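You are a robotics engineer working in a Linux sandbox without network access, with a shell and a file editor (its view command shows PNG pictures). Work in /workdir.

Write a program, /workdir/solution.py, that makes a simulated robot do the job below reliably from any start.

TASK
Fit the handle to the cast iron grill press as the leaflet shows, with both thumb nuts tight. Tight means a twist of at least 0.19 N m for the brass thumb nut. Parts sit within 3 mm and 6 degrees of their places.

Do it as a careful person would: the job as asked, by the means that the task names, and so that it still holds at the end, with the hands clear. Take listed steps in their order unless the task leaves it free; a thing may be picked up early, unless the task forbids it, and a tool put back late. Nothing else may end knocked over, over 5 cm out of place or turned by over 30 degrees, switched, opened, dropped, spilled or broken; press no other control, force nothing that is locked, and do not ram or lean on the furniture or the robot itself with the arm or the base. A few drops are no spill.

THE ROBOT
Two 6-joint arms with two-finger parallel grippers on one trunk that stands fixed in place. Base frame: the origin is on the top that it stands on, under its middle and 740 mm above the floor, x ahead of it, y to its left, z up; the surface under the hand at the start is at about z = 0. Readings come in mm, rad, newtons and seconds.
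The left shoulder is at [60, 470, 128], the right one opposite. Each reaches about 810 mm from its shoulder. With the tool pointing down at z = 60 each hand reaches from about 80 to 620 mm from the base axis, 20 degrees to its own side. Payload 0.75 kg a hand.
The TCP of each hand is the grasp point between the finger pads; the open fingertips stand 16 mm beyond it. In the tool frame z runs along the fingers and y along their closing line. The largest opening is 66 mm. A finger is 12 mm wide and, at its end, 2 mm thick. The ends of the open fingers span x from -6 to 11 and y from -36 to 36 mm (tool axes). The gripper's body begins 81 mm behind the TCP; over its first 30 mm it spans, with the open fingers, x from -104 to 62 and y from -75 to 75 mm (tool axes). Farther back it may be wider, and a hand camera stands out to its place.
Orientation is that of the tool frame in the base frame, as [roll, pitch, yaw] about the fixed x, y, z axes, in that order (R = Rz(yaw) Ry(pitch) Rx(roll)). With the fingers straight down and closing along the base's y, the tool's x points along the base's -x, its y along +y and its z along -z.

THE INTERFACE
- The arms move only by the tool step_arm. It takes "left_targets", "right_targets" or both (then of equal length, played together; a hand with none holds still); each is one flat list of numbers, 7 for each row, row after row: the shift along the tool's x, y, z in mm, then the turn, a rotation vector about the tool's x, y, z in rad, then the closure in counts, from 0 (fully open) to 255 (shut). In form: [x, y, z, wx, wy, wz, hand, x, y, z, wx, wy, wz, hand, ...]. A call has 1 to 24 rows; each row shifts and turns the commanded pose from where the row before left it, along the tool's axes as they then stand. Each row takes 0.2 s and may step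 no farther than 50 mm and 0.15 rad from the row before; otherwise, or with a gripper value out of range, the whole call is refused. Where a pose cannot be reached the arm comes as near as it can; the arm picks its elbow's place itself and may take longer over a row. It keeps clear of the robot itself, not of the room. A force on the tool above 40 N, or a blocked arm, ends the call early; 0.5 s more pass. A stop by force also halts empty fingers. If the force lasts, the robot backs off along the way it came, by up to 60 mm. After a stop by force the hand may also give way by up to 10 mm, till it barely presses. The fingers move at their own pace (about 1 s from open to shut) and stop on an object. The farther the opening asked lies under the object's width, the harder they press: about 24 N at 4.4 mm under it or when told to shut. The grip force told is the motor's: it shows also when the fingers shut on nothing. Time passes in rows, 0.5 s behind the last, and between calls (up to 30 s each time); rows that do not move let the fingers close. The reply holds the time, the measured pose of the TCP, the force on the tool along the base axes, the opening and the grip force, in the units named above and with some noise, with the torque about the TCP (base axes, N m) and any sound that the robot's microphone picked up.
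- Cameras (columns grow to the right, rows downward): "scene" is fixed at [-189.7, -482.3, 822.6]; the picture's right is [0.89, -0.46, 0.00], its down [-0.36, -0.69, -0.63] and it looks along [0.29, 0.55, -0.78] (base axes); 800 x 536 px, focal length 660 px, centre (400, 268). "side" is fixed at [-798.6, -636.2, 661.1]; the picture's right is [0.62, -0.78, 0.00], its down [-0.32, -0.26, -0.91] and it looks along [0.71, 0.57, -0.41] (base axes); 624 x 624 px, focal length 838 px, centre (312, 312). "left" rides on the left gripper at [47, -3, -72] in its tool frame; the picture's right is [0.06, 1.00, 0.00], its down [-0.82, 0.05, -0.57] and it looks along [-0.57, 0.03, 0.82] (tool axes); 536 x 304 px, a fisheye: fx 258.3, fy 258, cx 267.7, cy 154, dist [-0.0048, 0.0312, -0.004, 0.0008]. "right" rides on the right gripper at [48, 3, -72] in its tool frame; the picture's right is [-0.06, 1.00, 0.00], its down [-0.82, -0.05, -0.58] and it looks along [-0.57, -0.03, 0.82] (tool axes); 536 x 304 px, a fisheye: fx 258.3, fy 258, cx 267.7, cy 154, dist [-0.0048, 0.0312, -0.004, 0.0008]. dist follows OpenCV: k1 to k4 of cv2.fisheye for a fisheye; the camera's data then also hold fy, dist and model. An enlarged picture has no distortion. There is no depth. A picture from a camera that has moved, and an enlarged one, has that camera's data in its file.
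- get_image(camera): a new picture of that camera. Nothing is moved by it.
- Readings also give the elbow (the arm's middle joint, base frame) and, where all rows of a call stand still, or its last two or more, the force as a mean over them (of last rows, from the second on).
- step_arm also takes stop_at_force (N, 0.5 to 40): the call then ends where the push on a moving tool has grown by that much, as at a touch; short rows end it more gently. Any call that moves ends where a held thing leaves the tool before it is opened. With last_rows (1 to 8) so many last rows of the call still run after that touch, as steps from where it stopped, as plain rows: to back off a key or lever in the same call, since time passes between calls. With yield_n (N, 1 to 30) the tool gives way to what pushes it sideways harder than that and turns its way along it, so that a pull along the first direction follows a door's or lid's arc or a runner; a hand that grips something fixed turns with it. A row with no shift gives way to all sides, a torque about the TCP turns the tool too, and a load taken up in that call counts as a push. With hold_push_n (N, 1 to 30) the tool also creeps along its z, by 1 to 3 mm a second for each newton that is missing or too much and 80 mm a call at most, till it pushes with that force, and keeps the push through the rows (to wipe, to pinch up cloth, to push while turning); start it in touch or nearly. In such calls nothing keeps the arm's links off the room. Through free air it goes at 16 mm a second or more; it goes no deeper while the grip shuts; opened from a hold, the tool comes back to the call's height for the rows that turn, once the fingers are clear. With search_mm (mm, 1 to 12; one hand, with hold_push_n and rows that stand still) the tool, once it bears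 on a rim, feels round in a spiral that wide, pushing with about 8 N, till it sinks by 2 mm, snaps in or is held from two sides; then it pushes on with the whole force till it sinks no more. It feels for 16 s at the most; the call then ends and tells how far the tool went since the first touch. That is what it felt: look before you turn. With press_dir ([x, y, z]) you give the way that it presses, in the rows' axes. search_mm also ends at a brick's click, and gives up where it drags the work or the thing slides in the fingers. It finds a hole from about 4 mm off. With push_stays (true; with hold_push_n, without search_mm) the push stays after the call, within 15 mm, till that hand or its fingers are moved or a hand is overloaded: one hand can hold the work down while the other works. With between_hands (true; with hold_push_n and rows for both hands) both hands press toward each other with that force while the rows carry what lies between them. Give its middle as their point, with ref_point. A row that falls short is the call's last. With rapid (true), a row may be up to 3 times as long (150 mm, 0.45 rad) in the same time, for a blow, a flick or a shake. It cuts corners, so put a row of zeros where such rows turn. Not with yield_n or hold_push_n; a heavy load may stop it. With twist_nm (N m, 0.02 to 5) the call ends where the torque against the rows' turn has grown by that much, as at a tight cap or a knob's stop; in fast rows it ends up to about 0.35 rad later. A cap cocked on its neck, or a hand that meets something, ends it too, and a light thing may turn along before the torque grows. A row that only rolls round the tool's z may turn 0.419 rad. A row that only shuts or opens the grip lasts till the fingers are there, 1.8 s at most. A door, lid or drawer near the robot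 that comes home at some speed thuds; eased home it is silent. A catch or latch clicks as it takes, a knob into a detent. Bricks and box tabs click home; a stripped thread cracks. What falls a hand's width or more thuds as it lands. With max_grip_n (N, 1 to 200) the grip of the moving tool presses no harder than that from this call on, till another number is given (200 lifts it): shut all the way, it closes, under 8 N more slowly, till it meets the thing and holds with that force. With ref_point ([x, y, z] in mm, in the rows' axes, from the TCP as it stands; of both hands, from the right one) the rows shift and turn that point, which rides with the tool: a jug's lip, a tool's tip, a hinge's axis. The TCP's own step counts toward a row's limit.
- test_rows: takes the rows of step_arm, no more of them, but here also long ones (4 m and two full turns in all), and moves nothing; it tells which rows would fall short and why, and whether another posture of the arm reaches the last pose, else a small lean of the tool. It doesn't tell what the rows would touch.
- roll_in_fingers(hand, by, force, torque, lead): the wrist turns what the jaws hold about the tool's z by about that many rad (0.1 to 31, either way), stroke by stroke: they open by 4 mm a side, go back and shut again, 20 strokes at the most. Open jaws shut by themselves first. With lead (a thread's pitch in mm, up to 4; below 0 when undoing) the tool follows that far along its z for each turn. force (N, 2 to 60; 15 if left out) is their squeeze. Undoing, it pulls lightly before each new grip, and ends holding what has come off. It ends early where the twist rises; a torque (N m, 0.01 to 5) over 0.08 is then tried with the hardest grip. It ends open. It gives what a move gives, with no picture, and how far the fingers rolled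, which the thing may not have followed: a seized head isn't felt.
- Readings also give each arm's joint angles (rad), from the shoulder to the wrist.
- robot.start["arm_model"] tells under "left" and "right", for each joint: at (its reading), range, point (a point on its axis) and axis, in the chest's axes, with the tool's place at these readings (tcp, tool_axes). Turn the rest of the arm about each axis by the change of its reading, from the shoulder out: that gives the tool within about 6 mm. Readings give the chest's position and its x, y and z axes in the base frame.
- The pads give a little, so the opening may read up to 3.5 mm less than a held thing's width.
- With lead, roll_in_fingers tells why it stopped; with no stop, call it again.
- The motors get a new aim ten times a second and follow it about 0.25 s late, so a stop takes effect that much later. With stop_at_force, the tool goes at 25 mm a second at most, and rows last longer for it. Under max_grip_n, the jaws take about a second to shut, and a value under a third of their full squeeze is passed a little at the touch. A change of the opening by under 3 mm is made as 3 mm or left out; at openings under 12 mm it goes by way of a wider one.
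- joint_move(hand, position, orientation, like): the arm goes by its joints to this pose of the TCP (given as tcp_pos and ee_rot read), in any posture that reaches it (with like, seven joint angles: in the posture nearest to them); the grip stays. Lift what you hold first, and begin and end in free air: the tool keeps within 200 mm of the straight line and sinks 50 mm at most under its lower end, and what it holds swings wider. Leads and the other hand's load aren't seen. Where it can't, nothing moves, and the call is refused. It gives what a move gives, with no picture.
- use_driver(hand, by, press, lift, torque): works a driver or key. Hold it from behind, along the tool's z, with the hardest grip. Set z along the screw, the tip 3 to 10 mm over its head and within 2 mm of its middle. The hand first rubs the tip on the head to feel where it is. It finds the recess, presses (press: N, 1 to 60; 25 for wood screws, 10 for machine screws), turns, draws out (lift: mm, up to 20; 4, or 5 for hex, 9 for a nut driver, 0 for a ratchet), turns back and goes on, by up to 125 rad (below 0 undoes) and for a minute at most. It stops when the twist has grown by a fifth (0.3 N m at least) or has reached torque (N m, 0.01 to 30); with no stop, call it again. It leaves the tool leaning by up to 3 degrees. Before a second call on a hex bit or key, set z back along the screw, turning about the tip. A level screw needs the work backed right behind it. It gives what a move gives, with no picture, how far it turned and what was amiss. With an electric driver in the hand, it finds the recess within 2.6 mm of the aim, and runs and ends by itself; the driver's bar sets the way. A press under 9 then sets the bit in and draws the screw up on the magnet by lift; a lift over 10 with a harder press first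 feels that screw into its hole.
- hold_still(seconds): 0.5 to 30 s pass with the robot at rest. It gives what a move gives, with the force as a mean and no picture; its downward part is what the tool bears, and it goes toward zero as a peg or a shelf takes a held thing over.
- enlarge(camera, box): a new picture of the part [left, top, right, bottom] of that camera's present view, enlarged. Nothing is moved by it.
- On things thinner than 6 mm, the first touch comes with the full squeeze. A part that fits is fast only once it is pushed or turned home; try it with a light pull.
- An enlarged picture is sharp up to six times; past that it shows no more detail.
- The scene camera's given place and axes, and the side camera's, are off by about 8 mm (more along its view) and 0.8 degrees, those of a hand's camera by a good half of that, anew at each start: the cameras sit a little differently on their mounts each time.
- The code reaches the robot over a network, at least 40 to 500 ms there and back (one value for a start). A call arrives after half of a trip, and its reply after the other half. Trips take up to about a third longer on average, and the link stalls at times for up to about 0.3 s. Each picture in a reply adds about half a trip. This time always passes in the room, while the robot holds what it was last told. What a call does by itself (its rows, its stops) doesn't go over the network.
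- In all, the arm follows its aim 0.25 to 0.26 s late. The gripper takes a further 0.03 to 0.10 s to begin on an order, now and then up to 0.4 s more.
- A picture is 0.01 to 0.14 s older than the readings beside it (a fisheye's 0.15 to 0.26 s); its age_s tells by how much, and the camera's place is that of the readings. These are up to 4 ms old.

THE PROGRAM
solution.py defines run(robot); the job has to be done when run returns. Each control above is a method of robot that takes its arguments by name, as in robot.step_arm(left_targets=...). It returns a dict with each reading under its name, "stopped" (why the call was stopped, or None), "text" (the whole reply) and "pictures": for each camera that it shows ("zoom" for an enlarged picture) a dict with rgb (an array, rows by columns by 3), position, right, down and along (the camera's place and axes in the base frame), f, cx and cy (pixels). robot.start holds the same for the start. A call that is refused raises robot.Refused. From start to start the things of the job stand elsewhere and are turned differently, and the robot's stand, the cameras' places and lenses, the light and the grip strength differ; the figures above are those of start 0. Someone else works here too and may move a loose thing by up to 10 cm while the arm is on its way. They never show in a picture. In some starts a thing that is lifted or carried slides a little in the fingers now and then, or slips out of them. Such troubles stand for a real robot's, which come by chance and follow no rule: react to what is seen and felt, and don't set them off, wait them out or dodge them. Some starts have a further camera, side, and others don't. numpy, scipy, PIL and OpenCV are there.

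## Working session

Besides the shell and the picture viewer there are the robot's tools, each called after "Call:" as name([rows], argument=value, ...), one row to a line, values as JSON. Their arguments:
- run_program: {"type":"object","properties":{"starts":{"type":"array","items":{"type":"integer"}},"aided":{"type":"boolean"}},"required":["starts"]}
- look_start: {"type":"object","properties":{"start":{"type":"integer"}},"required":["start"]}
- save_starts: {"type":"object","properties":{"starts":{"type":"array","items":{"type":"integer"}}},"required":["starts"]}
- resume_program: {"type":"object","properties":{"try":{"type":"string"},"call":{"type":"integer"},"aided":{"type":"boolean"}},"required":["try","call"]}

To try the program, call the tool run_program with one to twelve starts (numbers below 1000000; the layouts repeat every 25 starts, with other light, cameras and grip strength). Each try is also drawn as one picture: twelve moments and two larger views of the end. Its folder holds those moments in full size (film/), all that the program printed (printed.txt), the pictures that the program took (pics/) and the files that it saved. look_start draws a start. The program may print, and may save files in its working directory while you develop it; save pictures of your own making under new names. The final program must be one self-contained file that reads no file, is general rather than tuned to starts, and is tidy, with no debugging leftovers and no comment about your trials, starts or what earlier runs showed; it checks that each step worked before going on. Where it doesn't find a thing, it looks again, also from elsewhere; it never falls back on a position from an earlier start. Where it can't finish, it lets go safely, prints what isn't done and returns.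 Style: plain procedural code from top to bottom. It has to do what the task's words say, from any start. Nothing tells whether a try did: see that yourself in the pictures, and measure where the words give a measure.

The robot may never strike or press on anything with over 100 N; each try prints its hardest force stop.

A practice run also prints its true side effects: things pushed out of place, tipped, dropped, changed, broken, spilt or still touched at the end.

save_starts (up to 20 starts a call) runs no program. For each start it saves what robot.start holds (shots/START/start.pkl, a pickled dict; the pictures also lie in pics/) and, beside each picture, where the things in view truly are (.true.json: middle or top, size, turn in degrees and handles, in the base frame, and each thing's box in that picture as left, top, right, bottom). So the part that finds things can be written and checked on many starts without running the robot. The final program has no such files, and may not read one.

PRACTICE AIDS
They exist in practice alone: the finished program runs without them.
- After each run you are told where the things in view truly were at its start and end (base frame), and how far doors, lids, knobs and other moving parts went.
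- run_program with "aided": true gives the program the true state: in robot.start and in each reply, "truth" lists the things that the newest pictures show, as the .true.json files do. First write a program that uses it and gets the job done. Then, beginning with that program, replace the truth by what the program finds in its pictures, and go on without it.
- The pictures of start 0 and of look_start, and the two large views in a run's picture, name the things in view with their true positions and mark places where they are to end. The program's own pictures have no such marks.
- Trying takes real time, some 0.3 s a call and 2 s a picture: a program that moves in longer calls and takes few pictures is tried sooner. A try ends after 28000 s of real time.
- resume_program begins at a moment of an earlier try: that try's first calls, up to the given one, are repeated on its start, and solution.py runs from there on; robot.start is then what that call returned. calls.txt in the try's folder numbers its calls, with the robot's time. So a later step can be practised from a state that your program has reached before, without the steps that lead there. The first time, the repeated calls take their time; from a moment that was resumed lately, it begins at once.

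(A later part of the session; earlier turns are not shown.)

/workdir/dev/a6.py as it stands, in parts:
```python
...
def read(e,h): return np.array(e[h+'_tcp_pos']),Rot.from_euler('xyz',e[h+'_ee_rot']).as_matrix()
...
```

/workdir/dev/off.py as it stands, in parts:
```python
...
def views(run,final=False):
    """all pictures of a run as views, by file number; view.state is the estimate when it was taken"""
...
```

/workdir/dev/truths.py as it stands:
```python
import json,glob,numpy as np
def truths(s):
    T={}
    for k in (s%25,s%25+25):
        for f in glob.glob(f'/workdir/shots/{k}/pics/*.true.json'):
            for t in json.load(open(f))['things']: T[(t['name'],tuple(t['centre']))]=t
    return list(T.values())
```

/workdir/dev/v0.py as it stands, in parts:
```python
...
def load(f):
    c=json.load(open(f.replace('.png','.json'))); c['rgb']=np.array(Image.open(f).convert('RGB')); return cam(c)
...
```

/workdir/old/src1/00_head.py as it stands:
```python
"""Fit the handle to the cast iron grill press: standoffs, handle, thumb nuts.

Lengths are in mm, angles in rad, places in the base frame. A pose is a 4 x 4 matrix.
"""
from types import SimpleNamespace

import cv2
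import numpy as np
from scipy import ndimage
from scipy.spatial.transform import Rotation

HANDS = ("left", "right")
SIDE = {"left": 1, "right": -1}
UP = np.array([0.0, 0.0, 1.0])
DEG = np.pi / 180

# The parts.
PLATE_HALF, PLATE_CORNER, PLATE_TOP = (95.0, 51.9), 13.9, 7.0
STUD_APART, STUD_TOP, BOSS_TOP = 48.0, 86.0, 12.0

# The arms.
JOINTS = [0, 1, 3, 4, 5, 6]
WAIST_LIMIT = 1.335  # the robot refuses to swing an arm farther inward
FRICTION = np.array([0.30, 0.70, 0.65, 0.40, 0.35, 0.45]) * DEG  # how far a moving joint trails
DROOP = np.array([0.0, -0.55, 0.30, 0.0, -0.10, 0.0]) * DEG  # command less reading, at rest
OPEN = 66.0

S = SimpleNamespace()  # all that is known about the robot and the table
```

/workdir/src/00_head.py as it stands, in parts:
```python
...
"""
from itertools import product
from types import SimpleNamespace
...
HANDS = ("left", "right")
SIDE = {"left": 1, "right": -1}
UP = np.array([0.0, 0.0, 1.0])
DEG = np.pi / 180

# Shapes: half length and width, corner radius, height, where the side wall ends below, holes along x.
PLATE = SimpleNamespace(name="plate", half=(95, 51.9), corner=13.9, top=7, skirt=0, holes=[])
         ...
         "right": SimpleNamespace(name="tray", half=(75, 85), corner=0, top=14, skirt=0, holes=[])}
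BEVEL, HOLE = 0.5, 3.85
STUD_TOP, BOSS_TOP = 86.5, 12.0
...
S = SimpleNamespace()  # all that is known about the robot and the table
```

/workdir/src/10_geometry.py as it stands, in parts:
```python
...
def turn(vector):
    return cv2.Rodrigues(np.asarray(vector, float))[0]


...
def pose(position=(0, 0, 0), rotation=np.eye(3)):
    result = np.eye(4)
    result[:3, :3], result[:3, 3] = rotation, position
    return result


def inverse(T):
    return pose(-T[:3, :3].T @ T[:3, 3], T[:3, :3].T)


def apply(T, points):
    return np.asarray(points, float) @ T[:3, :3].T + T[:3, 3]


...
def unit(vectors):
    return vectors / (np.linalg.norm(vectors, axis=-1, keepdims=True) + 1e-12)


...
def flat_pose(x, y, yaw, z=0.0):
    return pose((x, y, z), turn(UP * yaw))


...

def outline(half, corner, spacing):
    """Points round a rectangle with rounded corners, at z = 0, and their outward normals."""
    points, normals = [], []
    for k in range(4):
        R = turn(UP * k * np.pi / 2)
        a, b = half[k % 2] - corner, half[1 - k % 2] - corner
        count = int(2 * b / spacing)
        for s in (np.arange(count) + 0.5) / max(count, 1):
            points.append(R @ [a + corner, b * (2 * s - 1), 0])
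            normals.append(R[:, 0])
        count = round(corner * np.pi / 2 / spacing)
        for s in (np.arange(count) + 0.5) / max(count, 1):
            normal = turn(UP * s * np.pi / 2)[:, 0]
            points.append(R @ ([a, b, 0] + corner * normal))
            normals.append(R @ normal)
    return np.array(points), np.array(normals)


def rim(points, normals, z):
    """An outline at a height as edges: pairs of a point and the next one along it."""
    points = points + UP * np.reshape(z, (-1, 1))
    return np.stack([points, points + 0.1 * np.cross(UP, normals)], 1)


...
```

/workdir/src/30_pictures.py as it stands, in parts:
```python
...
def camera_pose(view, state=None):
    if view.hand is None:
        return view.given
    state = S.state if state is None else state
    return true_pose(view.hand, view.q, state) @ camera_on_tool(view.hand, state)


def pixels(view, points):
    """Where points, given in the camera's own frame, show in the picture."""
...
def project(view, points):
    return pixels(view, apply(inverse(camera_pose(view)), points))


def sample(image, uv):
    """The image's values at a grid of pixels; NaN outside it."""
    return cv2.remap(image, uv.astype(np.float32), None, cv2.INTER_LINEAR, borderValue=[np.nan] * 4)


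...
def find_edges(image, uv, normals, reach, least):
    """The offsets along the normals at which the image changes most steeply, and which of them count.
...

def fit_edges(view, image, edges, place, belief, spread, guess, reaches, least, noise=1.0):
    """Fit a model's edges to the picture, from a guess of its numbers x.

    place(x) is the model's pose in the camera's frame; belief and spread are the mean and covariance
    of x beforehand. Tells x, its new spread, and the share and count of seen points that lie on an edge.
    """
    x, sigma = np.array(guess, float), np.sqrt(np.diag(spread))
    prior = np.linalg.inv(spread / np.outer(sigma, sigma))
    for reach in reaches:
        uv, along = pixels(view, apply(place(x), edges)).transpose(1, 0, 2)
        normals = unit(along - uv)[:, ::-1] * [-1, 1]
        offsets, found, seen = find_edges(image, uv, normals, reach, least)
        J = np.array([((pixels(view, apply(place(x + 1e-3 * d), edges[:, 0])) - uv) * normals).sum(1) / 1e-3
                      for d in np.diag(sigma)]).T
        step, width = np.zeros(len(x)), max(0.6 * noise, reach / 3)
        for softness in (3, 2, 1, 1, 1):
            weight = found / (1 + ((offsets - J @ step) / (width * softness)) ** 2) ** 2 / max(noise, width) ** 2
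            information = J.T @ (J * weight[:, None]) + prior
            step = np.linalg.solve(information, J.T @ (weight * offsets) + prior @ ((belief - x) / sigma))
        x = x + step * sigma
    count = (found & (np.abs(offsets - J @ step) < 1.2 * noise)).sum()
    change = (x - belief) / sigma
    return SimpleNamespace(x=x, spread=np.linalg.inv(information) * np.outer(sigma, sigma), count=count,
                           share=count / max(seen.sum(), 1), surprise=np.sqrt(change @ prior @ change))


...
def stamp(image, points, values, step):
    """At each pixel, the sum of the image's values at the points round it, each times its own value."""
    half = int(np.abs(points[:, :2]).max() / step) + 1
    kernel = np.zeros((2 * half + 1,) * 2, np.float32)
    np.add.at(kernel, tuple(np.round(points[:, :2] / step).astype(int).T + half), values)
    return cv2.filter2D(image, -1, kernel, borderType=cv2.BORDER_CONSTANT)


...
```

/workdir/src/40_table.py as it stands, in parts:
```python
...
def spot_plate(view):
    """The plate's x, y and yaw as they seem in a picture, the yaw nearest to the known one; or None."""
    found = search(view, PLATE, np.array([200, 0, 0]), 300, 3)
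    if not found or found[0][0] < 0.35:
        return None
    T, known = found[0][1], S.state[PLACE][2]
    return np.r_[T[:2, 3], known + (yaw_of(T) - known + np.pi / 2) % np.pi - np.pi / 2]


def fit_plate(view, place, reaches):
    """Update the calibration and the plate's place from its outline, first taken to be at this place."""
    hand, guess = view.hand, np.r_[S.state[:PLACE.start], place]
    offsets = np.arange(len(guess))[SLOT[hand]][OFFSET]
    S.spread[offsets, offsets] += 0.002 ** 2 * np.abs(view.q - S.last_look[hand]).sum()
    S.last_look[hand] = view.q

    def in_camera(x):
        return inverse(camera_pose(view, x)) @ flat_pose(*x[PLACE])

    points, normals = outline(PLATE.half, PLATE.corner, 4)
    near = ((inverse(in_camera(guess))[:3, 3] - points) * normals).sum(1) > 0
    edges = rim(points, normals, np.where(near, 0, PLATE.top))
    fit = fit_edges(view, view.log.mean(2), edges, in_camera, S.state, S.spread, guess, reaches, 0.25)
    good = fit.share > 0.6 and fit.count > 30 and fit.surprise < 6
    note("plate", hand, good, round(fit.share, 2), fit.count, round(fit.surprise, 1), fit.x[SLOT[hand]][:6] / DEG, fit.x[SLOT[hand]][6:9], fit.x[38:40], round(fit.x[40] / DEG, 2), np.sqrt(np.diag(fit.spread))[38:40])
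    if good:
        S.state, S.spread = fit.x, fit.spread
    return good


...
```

View /tmp/a.png

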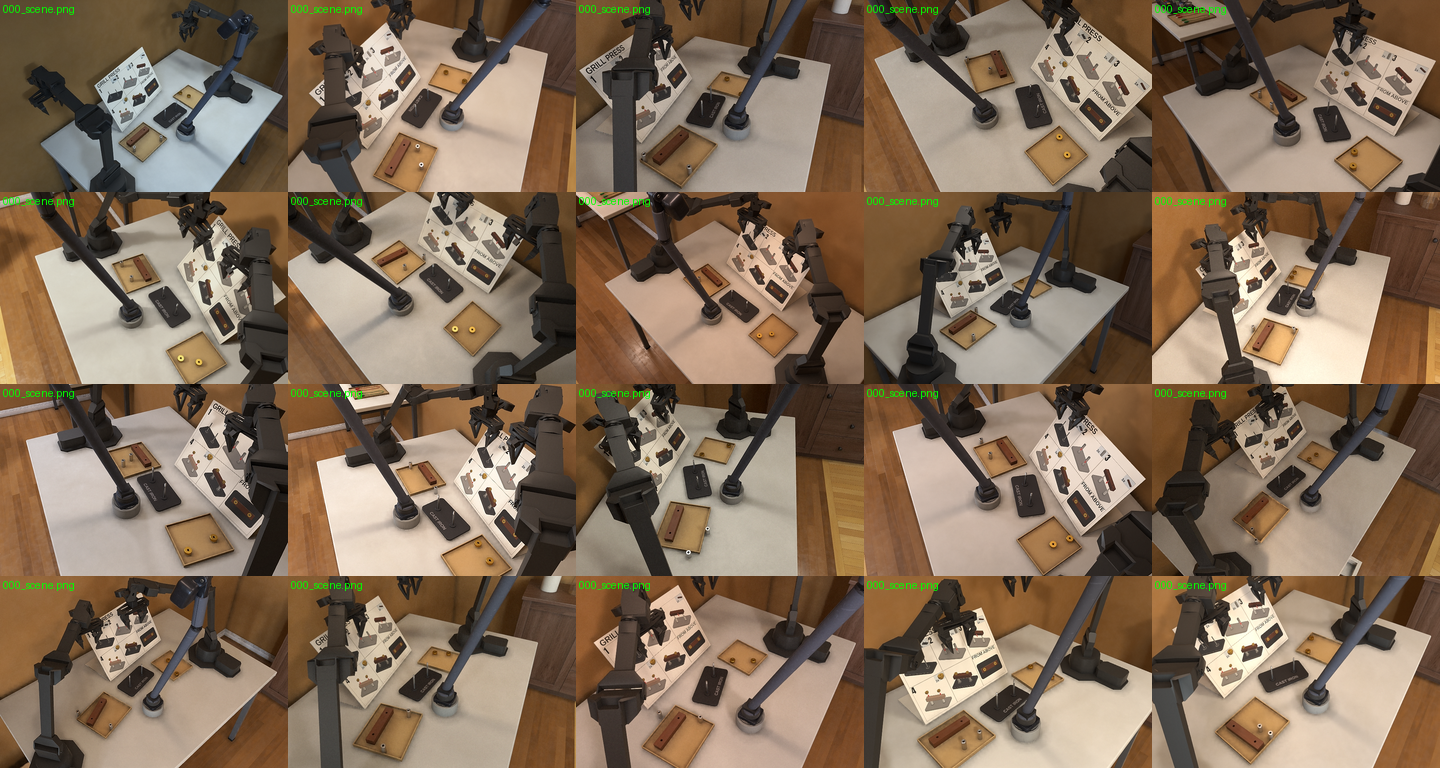

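```bash
cd /workdir && cp -r src old/src2 && python3 - <<'E'
import re
s=open('src/30_pictures.py').read()
a=s.index('def fit_edges'); 
s=s[:a]+'''def stamp(image, points, values):
    """At each pixel, the sum of the image's values at the points round it, each times its own value."""
    half = int(np.abs(points[:, :2]).max()) + 1
    kernel = np.zeros((2 * half + 1,) * 2, np.float32)
    np.add.at(kernel, tuple(np.round(points[:, :2]).astype(int).T + half), values)
    return cv2.filter2D(image, -1, kernel, borderType=cv2.BORDER_CONSTANT)


def grain(image, blur):
    """At each pixel, how clearly an edge runs along a row or column, and along a diagonal."""
    down, across = (np.nan_to_num(ndimage.gaussian_filter(image, (blur, blur, 0), order, truncate=2.5))
                    for order in ((1, 0, 0), (0, 1, 0)))
    power = (down ** 2 + across ** 2).sum(2) + 3 * (0.015 / blur) ** 2
    return (down ** 2 - across ** 2).sum(2) / power, 2 * (down * across).sum(2) / power


def match(grains, points, normals, weights):
    """At each pixel, how well edges at these rows and columns round it run along the image's own."""
    angles = 2 * np.arctan2(normals[:, 1], normals[:, 0])
    return stamp(grains[0], points, weights * np.cos(angles)) + stamp(grains[1], points, weights * np.sin(angles))


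def slide_edges(image, uv, normals, reach):
    """The offsets along the normals by which the edges, shifted as one, fit best."""
    inside = ((uv > 0) & (uv < image.shape[1::-1])).all(1)
    if not inside.any():
        return np.zeros(len(uv)), inside, inside
    middle = uv[inside].mean(0)
    score = match(grain(np.atleast_3d(image), 1.5), (uv[inside] - middle)[:, ::-1], normals[inside, ::-1], 1)
    shifts = np.dstack(np.indices(score.shape)[::-1]) - middle
    best = (score * np.clip(3 - 3 * np.linalg.norm(shifts, axis=2) / reach, 0, 1) ** 0.3).argmax()
    return normals @ shifts.reshape(-1, 2)[best], inside, inside


def fit_edges(view, image, edges, place, belief, spread, guess, reaches, least, noise=1.0, roam=0):
    """Fit a model's edges to the picture, from a guess of its numbers x that may be roam pixels off.

    place(x) is the model's pose in the camera's frame; belief and spread are the mean and covariance
    of x beforehand. Tells x, its new spread, and the share and count of seen points that lie on an edge.
    """
    x, sigma = np.array(guess, float), np.sqrt(np.diag(spread))
    prior = np.linalg.inv(spread / np.outer(sigma, sigma))
    for reach in (0,) * (roam > 0) + reaches:
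        uv, along = pixels(view, apply(place(x), edges)).transpose(1, 0, 2)
        normals = unit(along - uv)[:, ::-1] * [-1, 1]
        if reach:
            offsets, found, seen = find_edges(image, uv, normals, reach, least)
        else:
            offsets, found, seen = slide_edges(image, uv, normals, roam)
        J = np.array([((pixels(view, apply(place(x + 1e-3 * d), edges[:, 0])) - uv) * normals).sum(1) / 1e-3
                      for d in np.diag(sigma)]).T
        step, width = np.zeros(len(x)), max(0.6 * noise, reach / 3) if reach else 3
        for softness in (3, 2, 1, 1, 1) if reach else (1000,):
            weight = found / (1 + ((offsets - J @ step) / (width * softness)) ** 2) ** 2 / max(noise, width) ** 2
            information = J.T @ (J * weight[:, None]) + prior
            step = np.linalg.solve(information, J.T @ (weight * offsets) + prior @ ((belief - x) / sigma))
        x = x + step * sigma
    count = (found & (np.abs(offsets - J @ step) < 1.2 * noise)).sum()
    change = (x - belief) / sigma
    return SimpleNamespace(x=x, spread=np.linalg.inv(information) * np.outer(sigma, sigma), count=count,
                           share=count / max(seen.sum(), 1), surprise=np.sqrt(change @ prior @ change))


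def tone(image, shape):
    """A grey image in which a shape is darker than the table: the trays by their colour."""
    return image[..., 2] - image[..., 0] if shape.name == "tray" else image.mean(2)


def search(view, shape, centre, half):
    """Where a shape stands on the level through the centre: scores from 0 to 1 and poses, best first.

    Its edges have to run along edges of the picture, and its holes, or a solid shape as a whole, to be dark.
    """
    step = np.clip(shape.half[0] / 33, 1, 3)
    axis = np.arange(-half, half, step)
    grid = np.dstack([*np.meshgrid(axis, axis, indexing="ij"), np.full((len(axis),) * 2, shape.top)]) + centre
    image = sample(view.log, project(view, grid))
    grains, grey, seen = grain(image, 1), np.nan_to_num(tone(image, shape)), np.float32(np.isfinite(image[..., 0]))
    points, normals = outline(shape.half, shape.corner, step)
    dark, light, weights = points - 6 * normals, points + 6 * normals, np.full(len(points), 1 / len(points))
    if shape.holes:
        ring = outline((1, 1), 1, step / HOLE)[0]
        dark, light, holes = (np.vstack([ring * r + [x, 0, 0] for x in shape.holes]) for r in (1.6, 5.6, HOLE - 0.2))
        weights = np.r_[0.6 * weights, np.full(len(holes), 0.4 / len(holes))]
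        points, normals = np.vstack([points, holes]), np.vstack([normals] + [ring] * len(shape.holes))
    turns = 1 if is_round(shape) else int(np.pi * max(shape.half) / step / 1.5)
    best, yaws = np.zeros_like(grey), np.zeros_like(grey)
    for yaw in np.arange(turns) * np.pi / turns:
        R = turn(UP * yaw).T / step
        outer, inner = (stamp(grey, p @ R, 1) / (stamp(seen, p @ R, 1) + 0.01) for p in (light, dark))
        score = match(grains, points @ R, normals @ R, weights) * np.clip((outer - inner) / shape.contrast, 0, 1)
        yaws[score > best] = yaw
        best = np.maximum(best, score)
    peaks = np.argwhere((best == ndimage.maximum_filter(best, int(20 / step))) & (best > 0.1))
    found = [(best[i, j], flat_pose(*grid[i, j, :2], yaws[i, j], centre[2])) for i, j in peaks]
    return sorted(found, key=lambda item: -item[0])


def part_edges(shape, seen):
    """The edges that show of a shape with this pose in the camera's frame; of a solid one, its silhouette."""
    points, normals = outline(shape.half, shape.corner, min(4, shape.half[1] / 6))
    near = ((inverse(seen)[:3, 3] - points) * normals).sum(1) > 0
    if not shape.holes:
        return rim(points, normals, np.where(near, 0, shape.top))
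    ring = outline((1, 1), 1, 0.22)[0]
    return np.vstack([rim(points - BEVEL * normals, normals, shape.top), rim(points, normals, shape.top - BEVEL),
                      rim(points[near], normals[near], shape.skirt)]
                     + [rim(HOLE * ring + [x, 0, 0], ring, shape.top) for x in shape.holes])


def fit_part(view, image, shape, seen, spread, roam):
    """Fit a shape that is thought to have this pose in the camera's frame, but may be roam mm aside.

    The spread is along and about its own axes (mm, degrees). The fit's change leads to its true pose.
    """
    top = pose(UP * shape.top)

    def change(x):
        return top @ pose(x[:3], turn(x[3:] * DEG)) @ inverse(top)

    scale = view.focal[0] / np.linalg.norm(apply(seen, UP * shape.top))
    fit = fit_edges(view, image if shape.holes else tone(image, shape), part_edges(shape, seen),
                    lambda x: seen @ change(x), np.zeros(6), np.diag(np.square(spread)), np.zeros(6),
                    (4, 3, 2, 2) if shape.holes else (14, 8, 4, 3), 0.04 if shape.holes else 0.15,
                    noise=max(1, 0.12 * scale), roam=roam * scale)
    fit.change = change(fit.x)
    return fit
'''
open('src/30_pictures.py','w').write(s)
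s=open('src/00_head.py').read()
a=s.index('# Shapes'); b=s.index('BEVEL, HOLE')
s=s[:a]+'''# Shapes: half length and width, corner radius, height, where the side wall ends below, holes along x,
# and by how much the holes, or else the whole, stand out in a picture.
Shape = namedtuple("Shape", "name half corner top skirt holes contrast")
PLATE = Shape("plate", (95, 51.9), 13.9, 7, 0, (), 0.8)
STANDOFF = Shape("standoff", (7.75, 7.75), 7.75, 36, 0.5, (0,), 0.3)
HANDLE = Shape("handle", (72, 15), 0.5, 22, 0.5, (-48, 48), 0.3)
NUT = Shape("nut", (11.5, 11.5), 11.5, 15, 6.5, (0,), 0.3)
TRAYS = {"left": Shape("tray", (95, 85), 0, 14, 0, (), 0.8), "right": Shape("tray", (75, 85), 0, 14, 0, (), 0.8)}
PARTS = {"left": (HANDLE, STANDOFF), "right": (NUT,)}
'''+s[b:]
s=s.replace('from itertools import product','from collections import namedtuple\nfrom itertools import product')
open('src/00_head.py','w').write(s)
s=open('src/10_geometry.py').read()
s=s.replace('def outline(','''def is_round(shape):
    return shape.corner == shape.half[0]


def outline(''')
open('src/10_geometry.py','w').write(s)
s=open('src/40_table.py').read()
s=s.replace('np.array([200, 0, 0]), 300, 3)','np.array([200, 0, 0]), 300)')
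s=s.replace('''    points, normals = outline(PLATE.half, PLATE.corner, 4)
    near = ((inverse(in_camera(guess))[:3, 3] - points) * normals).sum(1) > 0
    edges = rim(points, normals, np.where(near, 0, PLATE.top))
''','''    edges = part_edges(PLATE, in_camera(guess))
''')
open('src/40_table.py','w').write(s)
E
cd dev; cat > c2.py <<'E'
from off import *
import time
for run in sorted(glob.glob('/workdir/runs/013_*')):
    run=os.path.basename(run); s=int(run.split('start')[1]); V=views(run,True); T=truths(s)
    shift=S.state[38:40]-[t for t in T if 'plate' in t['name']][0]['centre'][:2]
    print(run)
    for h in HANDS:
        Z=[k for k,v in V.items() if v.hand==h and v.dist is None]
        if len(Z)<6: continue
        for k in (Z[2],Z[4],Z[5]):
            v=V[k]; t0=time.time(); out=''
            for shape in PARTS[h]+(TRAYS[h],):
                tr=[np.array(t['centre'][:2]) for t in T if (shape.name in t['name'] and (shape.name=='tray')==('tray' in t['name']))]
                F=search(v,shape,np.array([110,SIDE[h]*200,0 if shape.name=='tray' else 3.]),230)
                out+=' |%s'%shape.name[:1]
                for sc,P in F[:3 if shape.half[0]<20 else 1]:
                    if sc<0.5 and shape.half[0]<20: continue
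                    f=fit_part(v,v.log,shape,inverse(camera_pose(v))@P,[4,4,1.5,.2,.2,3],0); P=P@f.change
                    d=min([np.linalg.norm(P[:2,3]-shift-c) for c in tr])
                    out+=' %d/%d%s'%(sc*100,f.share*100,'(%.0f)'%d if d<25 else '-')
            print(' ',h[0],out,'%.0fs'%(time.time()-t0))
E
timeout 550 python3 c2.py
```

```text
013_start101Traceback (most recent call last):
  File "/workdir/dev/c2.py", line 18, in <module>
    f=fit_part(v,v.log,shape,inverse(camera_pose(v))@P,[4,4,1.5,.2,.2,3],0); P=P@f.change
  File "/workdir/src/30_pictures.py", line 229, in fit_part
    fit = fit_edges(view, image if shape.holes else tone(image, shape), part_edges(shape, seen),
                    lambda x: seen @ change(x), np.zeros(6), np.diag(np.square(spread)), np.zeros(6),
                    (4, 3, 2, 2) if shape.holes else (14, 8, 4, 3), 0.04 if shape.holes else 0.15,
                    noise=max(1, 0.12 * scale), roam=roam * scale)
  File "/workdir/src/30_pictures.py", line 150, in fit_edges
    for reach in (0,) * (roam > 0) + reaches:
                 ~~~~~^~~~~~~~~~~~
TypeError: can't multiply sequence by non-int of type 'numpy.bool'
```

```bash
cd /workdir && sed -i 's/for reach in (0,) \* (roam > 0) + reaches:/for reach in (0, *reaches) if roam else reaches:/' src/30_pictures.py && cd dev && timeout 550 python3 c2.py
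```

```text
013_start101
  l  |h 77/93(5) |s 97/86(4) 70/52- |t 49/98(5) 2s
  l  |h 66/98(4) |s 96/86(4) 96/93(3) 71/46- |t 34/100(4) 2s
  l  |h 87/85(5) |s |t 41/99(5) 3s
  r  |n 98/92(3) 92/96(3) |t 48/73(6) 2s
  r  |n 92/94(4) 88/97(3) 70/81- |t 35/100(4) 1s
  r  |n 97/91(2) 96/96(2) |t 67/98(3) 2s
013_start104
  l  |h 84/99(1) |s 94/93(1) 73/45- 58/71- |t 36/100(2) 2s
  l  |h 86/97(2) |s 91/94(3) 70/47- 55/61- |t 24/96(2) 3s
  l  |h 50/97(1) |s 95/91(2) 87/92(2) |t 39/98(2) 3s
  r  |n 98/100(2) 97/100(2) 56/68- |t 58/100(2) 2s
  r  |n 97/89(2) 92/93(2) 58/74- |t 27/100(2) 2s
  r  |n 97/88(3) 74/85(3) |t 47/100(3) 1s
013_start107
  l  |h 68/87(1) |s 93/92(1) 70/82(2) |t 44/100(1) 2s
  l  |h 82/89(1) |s 76/64(4) 68/45- |t 38/75(4) 2s
  l  |h 52/95(2) |s 95/83(2) 93/89(3) |t 32/98(1) 2s
  r  |n 96/93(1) 90/87(1) |t 43/98(1) 1s
  r  |n 94/96(1) 77/88(1) 59/79- |t 27/99(1) 2s
  r  |n 92/96(1) 89/91(1) |t 54/99(1) 2s
013_start108
  l  |h 68/93(4) |s 96/86(3) 74/86(5) 70/35- |t 45/100(4) 2s
  l  |h 84/98(3) |s 97/93(4) 69/77(7) 66/43- |t 30/100(4) 2s
  l  |h 54/97(4) |s 76/80(4) 74/92(4) |t 32/100(4) 2s
  r  |n 92/93(5) 89/85(6) 52/44- |t 49/97(5) 1s
  r  |n 90/90(4) 85/86(5) 58/66- |t 28/100(4) 2s
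  r  |n 92/98(5) 85/90(6) |t 57/99(5) 2s
013_start110
  l  |h 80/83(3) |s 91/94(3) 75/68(1) 73/47- |t 40/95(3) 2s
  l  |h 78/90(2) |s 68/49- 62/59(3) |t 28/90(4) 3s
  l  |h 70/88(3) |s 95/86(3) 72/67(2) |t 29/98(3) 3s
  r  |n 93/97(2) 87/90(2) |t 44/99(2) 2s
  r  |n 89/88(3) 73/87(3) 60/72- |t 29/95(4) 1s
  r  |n 95/100(1) 87/85(2) |t 60/94(2) 1s
013_start111
  l  |h 72/80(0) |s 92/92(1) 88/93(1) |t 41/98(0) 2s
  l  |h 85/95(1) |s 96/85(1) 76/92(1) 63/33- |t 26/95(1) 2s
  l  |h 54/95(0) |s 95/95(0) |t 30/100(1) 2s
  r  |n 88/82(3) 84/86(3) |t 42/100(2) 2s
  r  |n 87/81(4) 84/90(4) |t 33/99(2) 2s
  r  |n 89/90(3) 81/94(2) |t 50/100(1) 2s
013_start112
  l  |h 72/96(4) |s 74/77(5) |t 43/99(4) 3s
  l  |h 78/98(4) |s 96/90(3) 71/73(4) 65/48- |t 49/98(3) 3s
  l  |h 57/96(5) |s 80/84(8) |t 31/100(5) 3s
  r  |n 93/95(1) 93/98(2) |t 43/100(2) 2s
  r  |n 92/88(1) 91/87(1) |t 47/100(1) 2s
  r  |n 97/91(2) 90/89(3) |t 59/100(2) 2s
013_start114
  r  |n 98/100(2) 89/87(3) |t 48/100(2) 2s
  r  |n 94/88(2) 88/88(2) 63/80- |t 31/100(3) 1s
  r  |n 97/89(2) 91/88(2) |t 56/100(1) 1s
013_start119
  l  |h 78/92(2) |s 97/90(2) 71/88(3) 55/61- |t 54/97- 2s
  l  |h 82/84(2) |s 96/88(2) 64/40- |t 30/98- 2s
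  l  |h 86/98(1) |s 97/96(2) 96/91(2) |t 39/100- 2s
  r  |n 82/84(3) 61/77(5) |t 50/99(3) 1s
  r  |n 78/87(2) 57/81- |t 36/99(1) 1s
  r  |n 83/74(3) 78/83(4) |t 63/94(4) 1s
013_start121
  l  |h 75/93(1) |s 97/91(1) 96/94(0) 54/83- |t 60/100(1) 2s
  l  |h 86/99(1) |s 68/51- 55/61- |t 30/100(0) 2s
  l  |h 60/100(1) |s 96/94(1) 65/76- |t 45/100(1) 2s
  r  |n 96/94(2) 94/100(2) 58/75- |t 66/98(1) 1s
  r  |n 88/90(3) 56/71- |t 26/100(2) 1s
  r  |n 98/93(1) 96/91(2) 50/70- |t 51/88(1) 1s
013_start122
  l  |h 49/77(0) |s 89/90(1) 81/72(2) 63/44- |t 42/94(0) 2s
  l  |h 79/83(0) |s 68/46- 63/76(1) |t 30/95(1) 2s
  l  |h 45/95(2) |s 97/87(2) 69/64(2) |t 35/97(2) 2s
  r  |n 97/92(0) 87/91(1) |t 56/100(1) 1s
  r  |n 87/90(2) 61/62- 60/66- |t 30/99(1) 1s
  r  |n 89/99(1) 76/88(0) |t 46/100(1) 1s
013_start124
  l  |h 77/82(2) |s 96/74(2) 89/73(2) |t 46/96(2) 2s
  l  |h 83/83(3) |s 65/46- |t 28/99(1) 2s
  l  |h 61/84(2) |s 96/87(2) 62/83(2) |t 38/100(2) 2s
  r  |n 97/100(1) 93/91(1) |t 44/100(1) 1s
  r  |n 92/86(1) 91/90(1) 55/70- |t 26/100(1) 1s
  r  |n 96/100(2) 96/88(2) |t 54/93(1) 1s
```

```bash
cd /workdir/dev; sed -i 's/0, 14, 0, (), 0.8)/0, 14, 0, (), 0.45)/g' ../src/00_head.py; python3 - <<'E'
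from truths import *
for s in range(25):
    T=truths(s); p=[t for t in T if 'plate' in t['name']][0]; a=np.radians(p['yaw']); c=np.array(p['centre'][:2])
    st=[c+k*48*np.array([np.cos(a),np.sin(a)]) for k in(1,-1)]
    lack=max(60+.2375*(470+q[1])-q[0] for q in st); lackL=60+.2375*(470-c[1])-c[0]
    f=lambda n:[tuple(int(v) for v in t['centre'][:2]) for t in T if n in t['name'] and 'tray' not in t['name']]
    L=[t for t in T if 'leaflet' in t['name']][0]; b=np.radians(L['yaw']+90)
    print(s,'plate',c,p['yaw'],'lackR %.0f L %.0f'%(lack,lackL),'foot %.0f'%(L['centre'][0]-96.5/np.cos(b)-np.tan(b)*(c[1]-L['centre'][1])),'st',f('standoff'),'h',f('wooden'),'nut',f('nut'))
E
python3 -c "
import pickle;s=pickle.load(open('/workdir/shots/0/start.pkl','rb'));print(s['arm_model']['left']['range'])"
```

```text
0 plate [167. -26.] -88.0 lackR 12 L 11 foot 289 st [(86, 273), (88, 170)] h [(160, 204)] nut [(131, -287), (81, -244)]
1 plate [193. -34.] -93.0 lackR -21 L -13 foot 286 st [(127, 126), (230, 111)] h [(128, 215)] nut [(77, -226), (122, -273)]
2 plate [137. -47.] -89.0 lackR 36 L 46 foot 277 st [(107, 267), (101, 207)] h [(164, 180)] nut [(79, -230), (126, -262)]
3 plate [137. -65.] -80.0 lackR 39 L 50 foot 265 st [(64, 236), (193, 101)] h [(170, 203)] nut [(205, -262), (143, -314)]
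4 plate [118. -16.] -91.0 lackR 60 L 57 foot 235 st [(163, 210), (-3, 155)] h [(103, 227)] nut [(145, -178), (147, -223)]
5 plate [142.  24.] -91.0 lackR 46 L 24 foot 282 st [(77, 210), (123, 233)] h [(170, 235)] nut [(198, -244), (99, -246)]
6 plate [131. -61.] -84.0 lackR 42 L 55 foot 258 st [(131, 285), (163, 81)] h [(178, 204)] nut [(169, -287), (174, -216)]
7 plate [165. -45.] -65.0 lackR 27 L 17 foot 298 st [(55, 191), (96, 289)] h [(186, 182)] nut [(183, -205), (67, -298)]
8 plate [148. -47.] -106.0 lackR 15 L 35 foot 246 st [(90, 191), (87, 291)] h [(166, 189)] nut [(195, -277), (131, -271)]
9 plate [167. -32.] -95.0 lackR 4 L 12 foot 274 st [(63, 289), (107, 265)] h [(170, 185)] nut [(157, -213), (147, -263)]
10 plate [179. -51.] -79.0 lackR 1 L 5 foot 277 st [(197, 279), (40, 213)] h [(150, 209)] nut [(168, -271), (69, -233)]
11 plate [138. -72.] -97.0 lackR 22 L 51 foot 279 st [(93, 262), (96, 105)] h [(159, 187)] nut [(114, -314), (178, -293)]
12 plate [208. -57.] -71.0 lackR -24 L -23 foot 343 st [(278, 163), (143, 100)] h [(206, 188)] nut [(204, -217), (127, -264)]
13 plate [144. -50.] -86.0 lackR 30 L 40 foot 271 st [(88, 190), (83, 130)] h [(170, 185)] nut [(223, -290), (107, -292)]
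14 plate [175. -40.] -119.0 lackR 0 L 6 foot 294 st [(50, 206), (96, 205)] h [(126, 250)] nut [(164, -213), (197, -298)]
15 plate [140. -68.] -80.0 lackR 35 L 48 foot 281 st [(77, 187), (40, 126)] h [(165, 163)] nut [(117, -210), (166, -283)]
16 plate [177. -34.] -80.0 lackR 6 L 3 foot 303 st [(115, 154), (178, 210)] h [(222, 192)] nut [(152, -230), (208, -304)]
17 plate [263. -32.] 91.0 lackR -87 L -84 foot 404 st [(185, 103), (206, 229)] h [(302, 168)] nut [(302, -219), (250, -249)]
18 plate [147. -53.] -113.0 lackR 20 L 37 foot 289 st [(120, 111), (69, 269)] h [(170, 185)] nut [(165, -308), (135, -231)]
19 plate [131. -44.] -101.0 lackR 32 L 51 foot 271 st [(119, 183), (55, 282)] h [(156, 198)] nut [(175, -323), (204, -275)]
[[-3.05433, 3.05433], [-1.81514, 1.22173], [0.0, 0.0], [0.03491, 3.10669], [-3.05433, 3.05433], [-1.8326, 2.19911], [-3.05433, 3.05433]]Traceback (most recent call last):
  File "<stdin>", line 7, in <module>
IndexError: list index out of range
```

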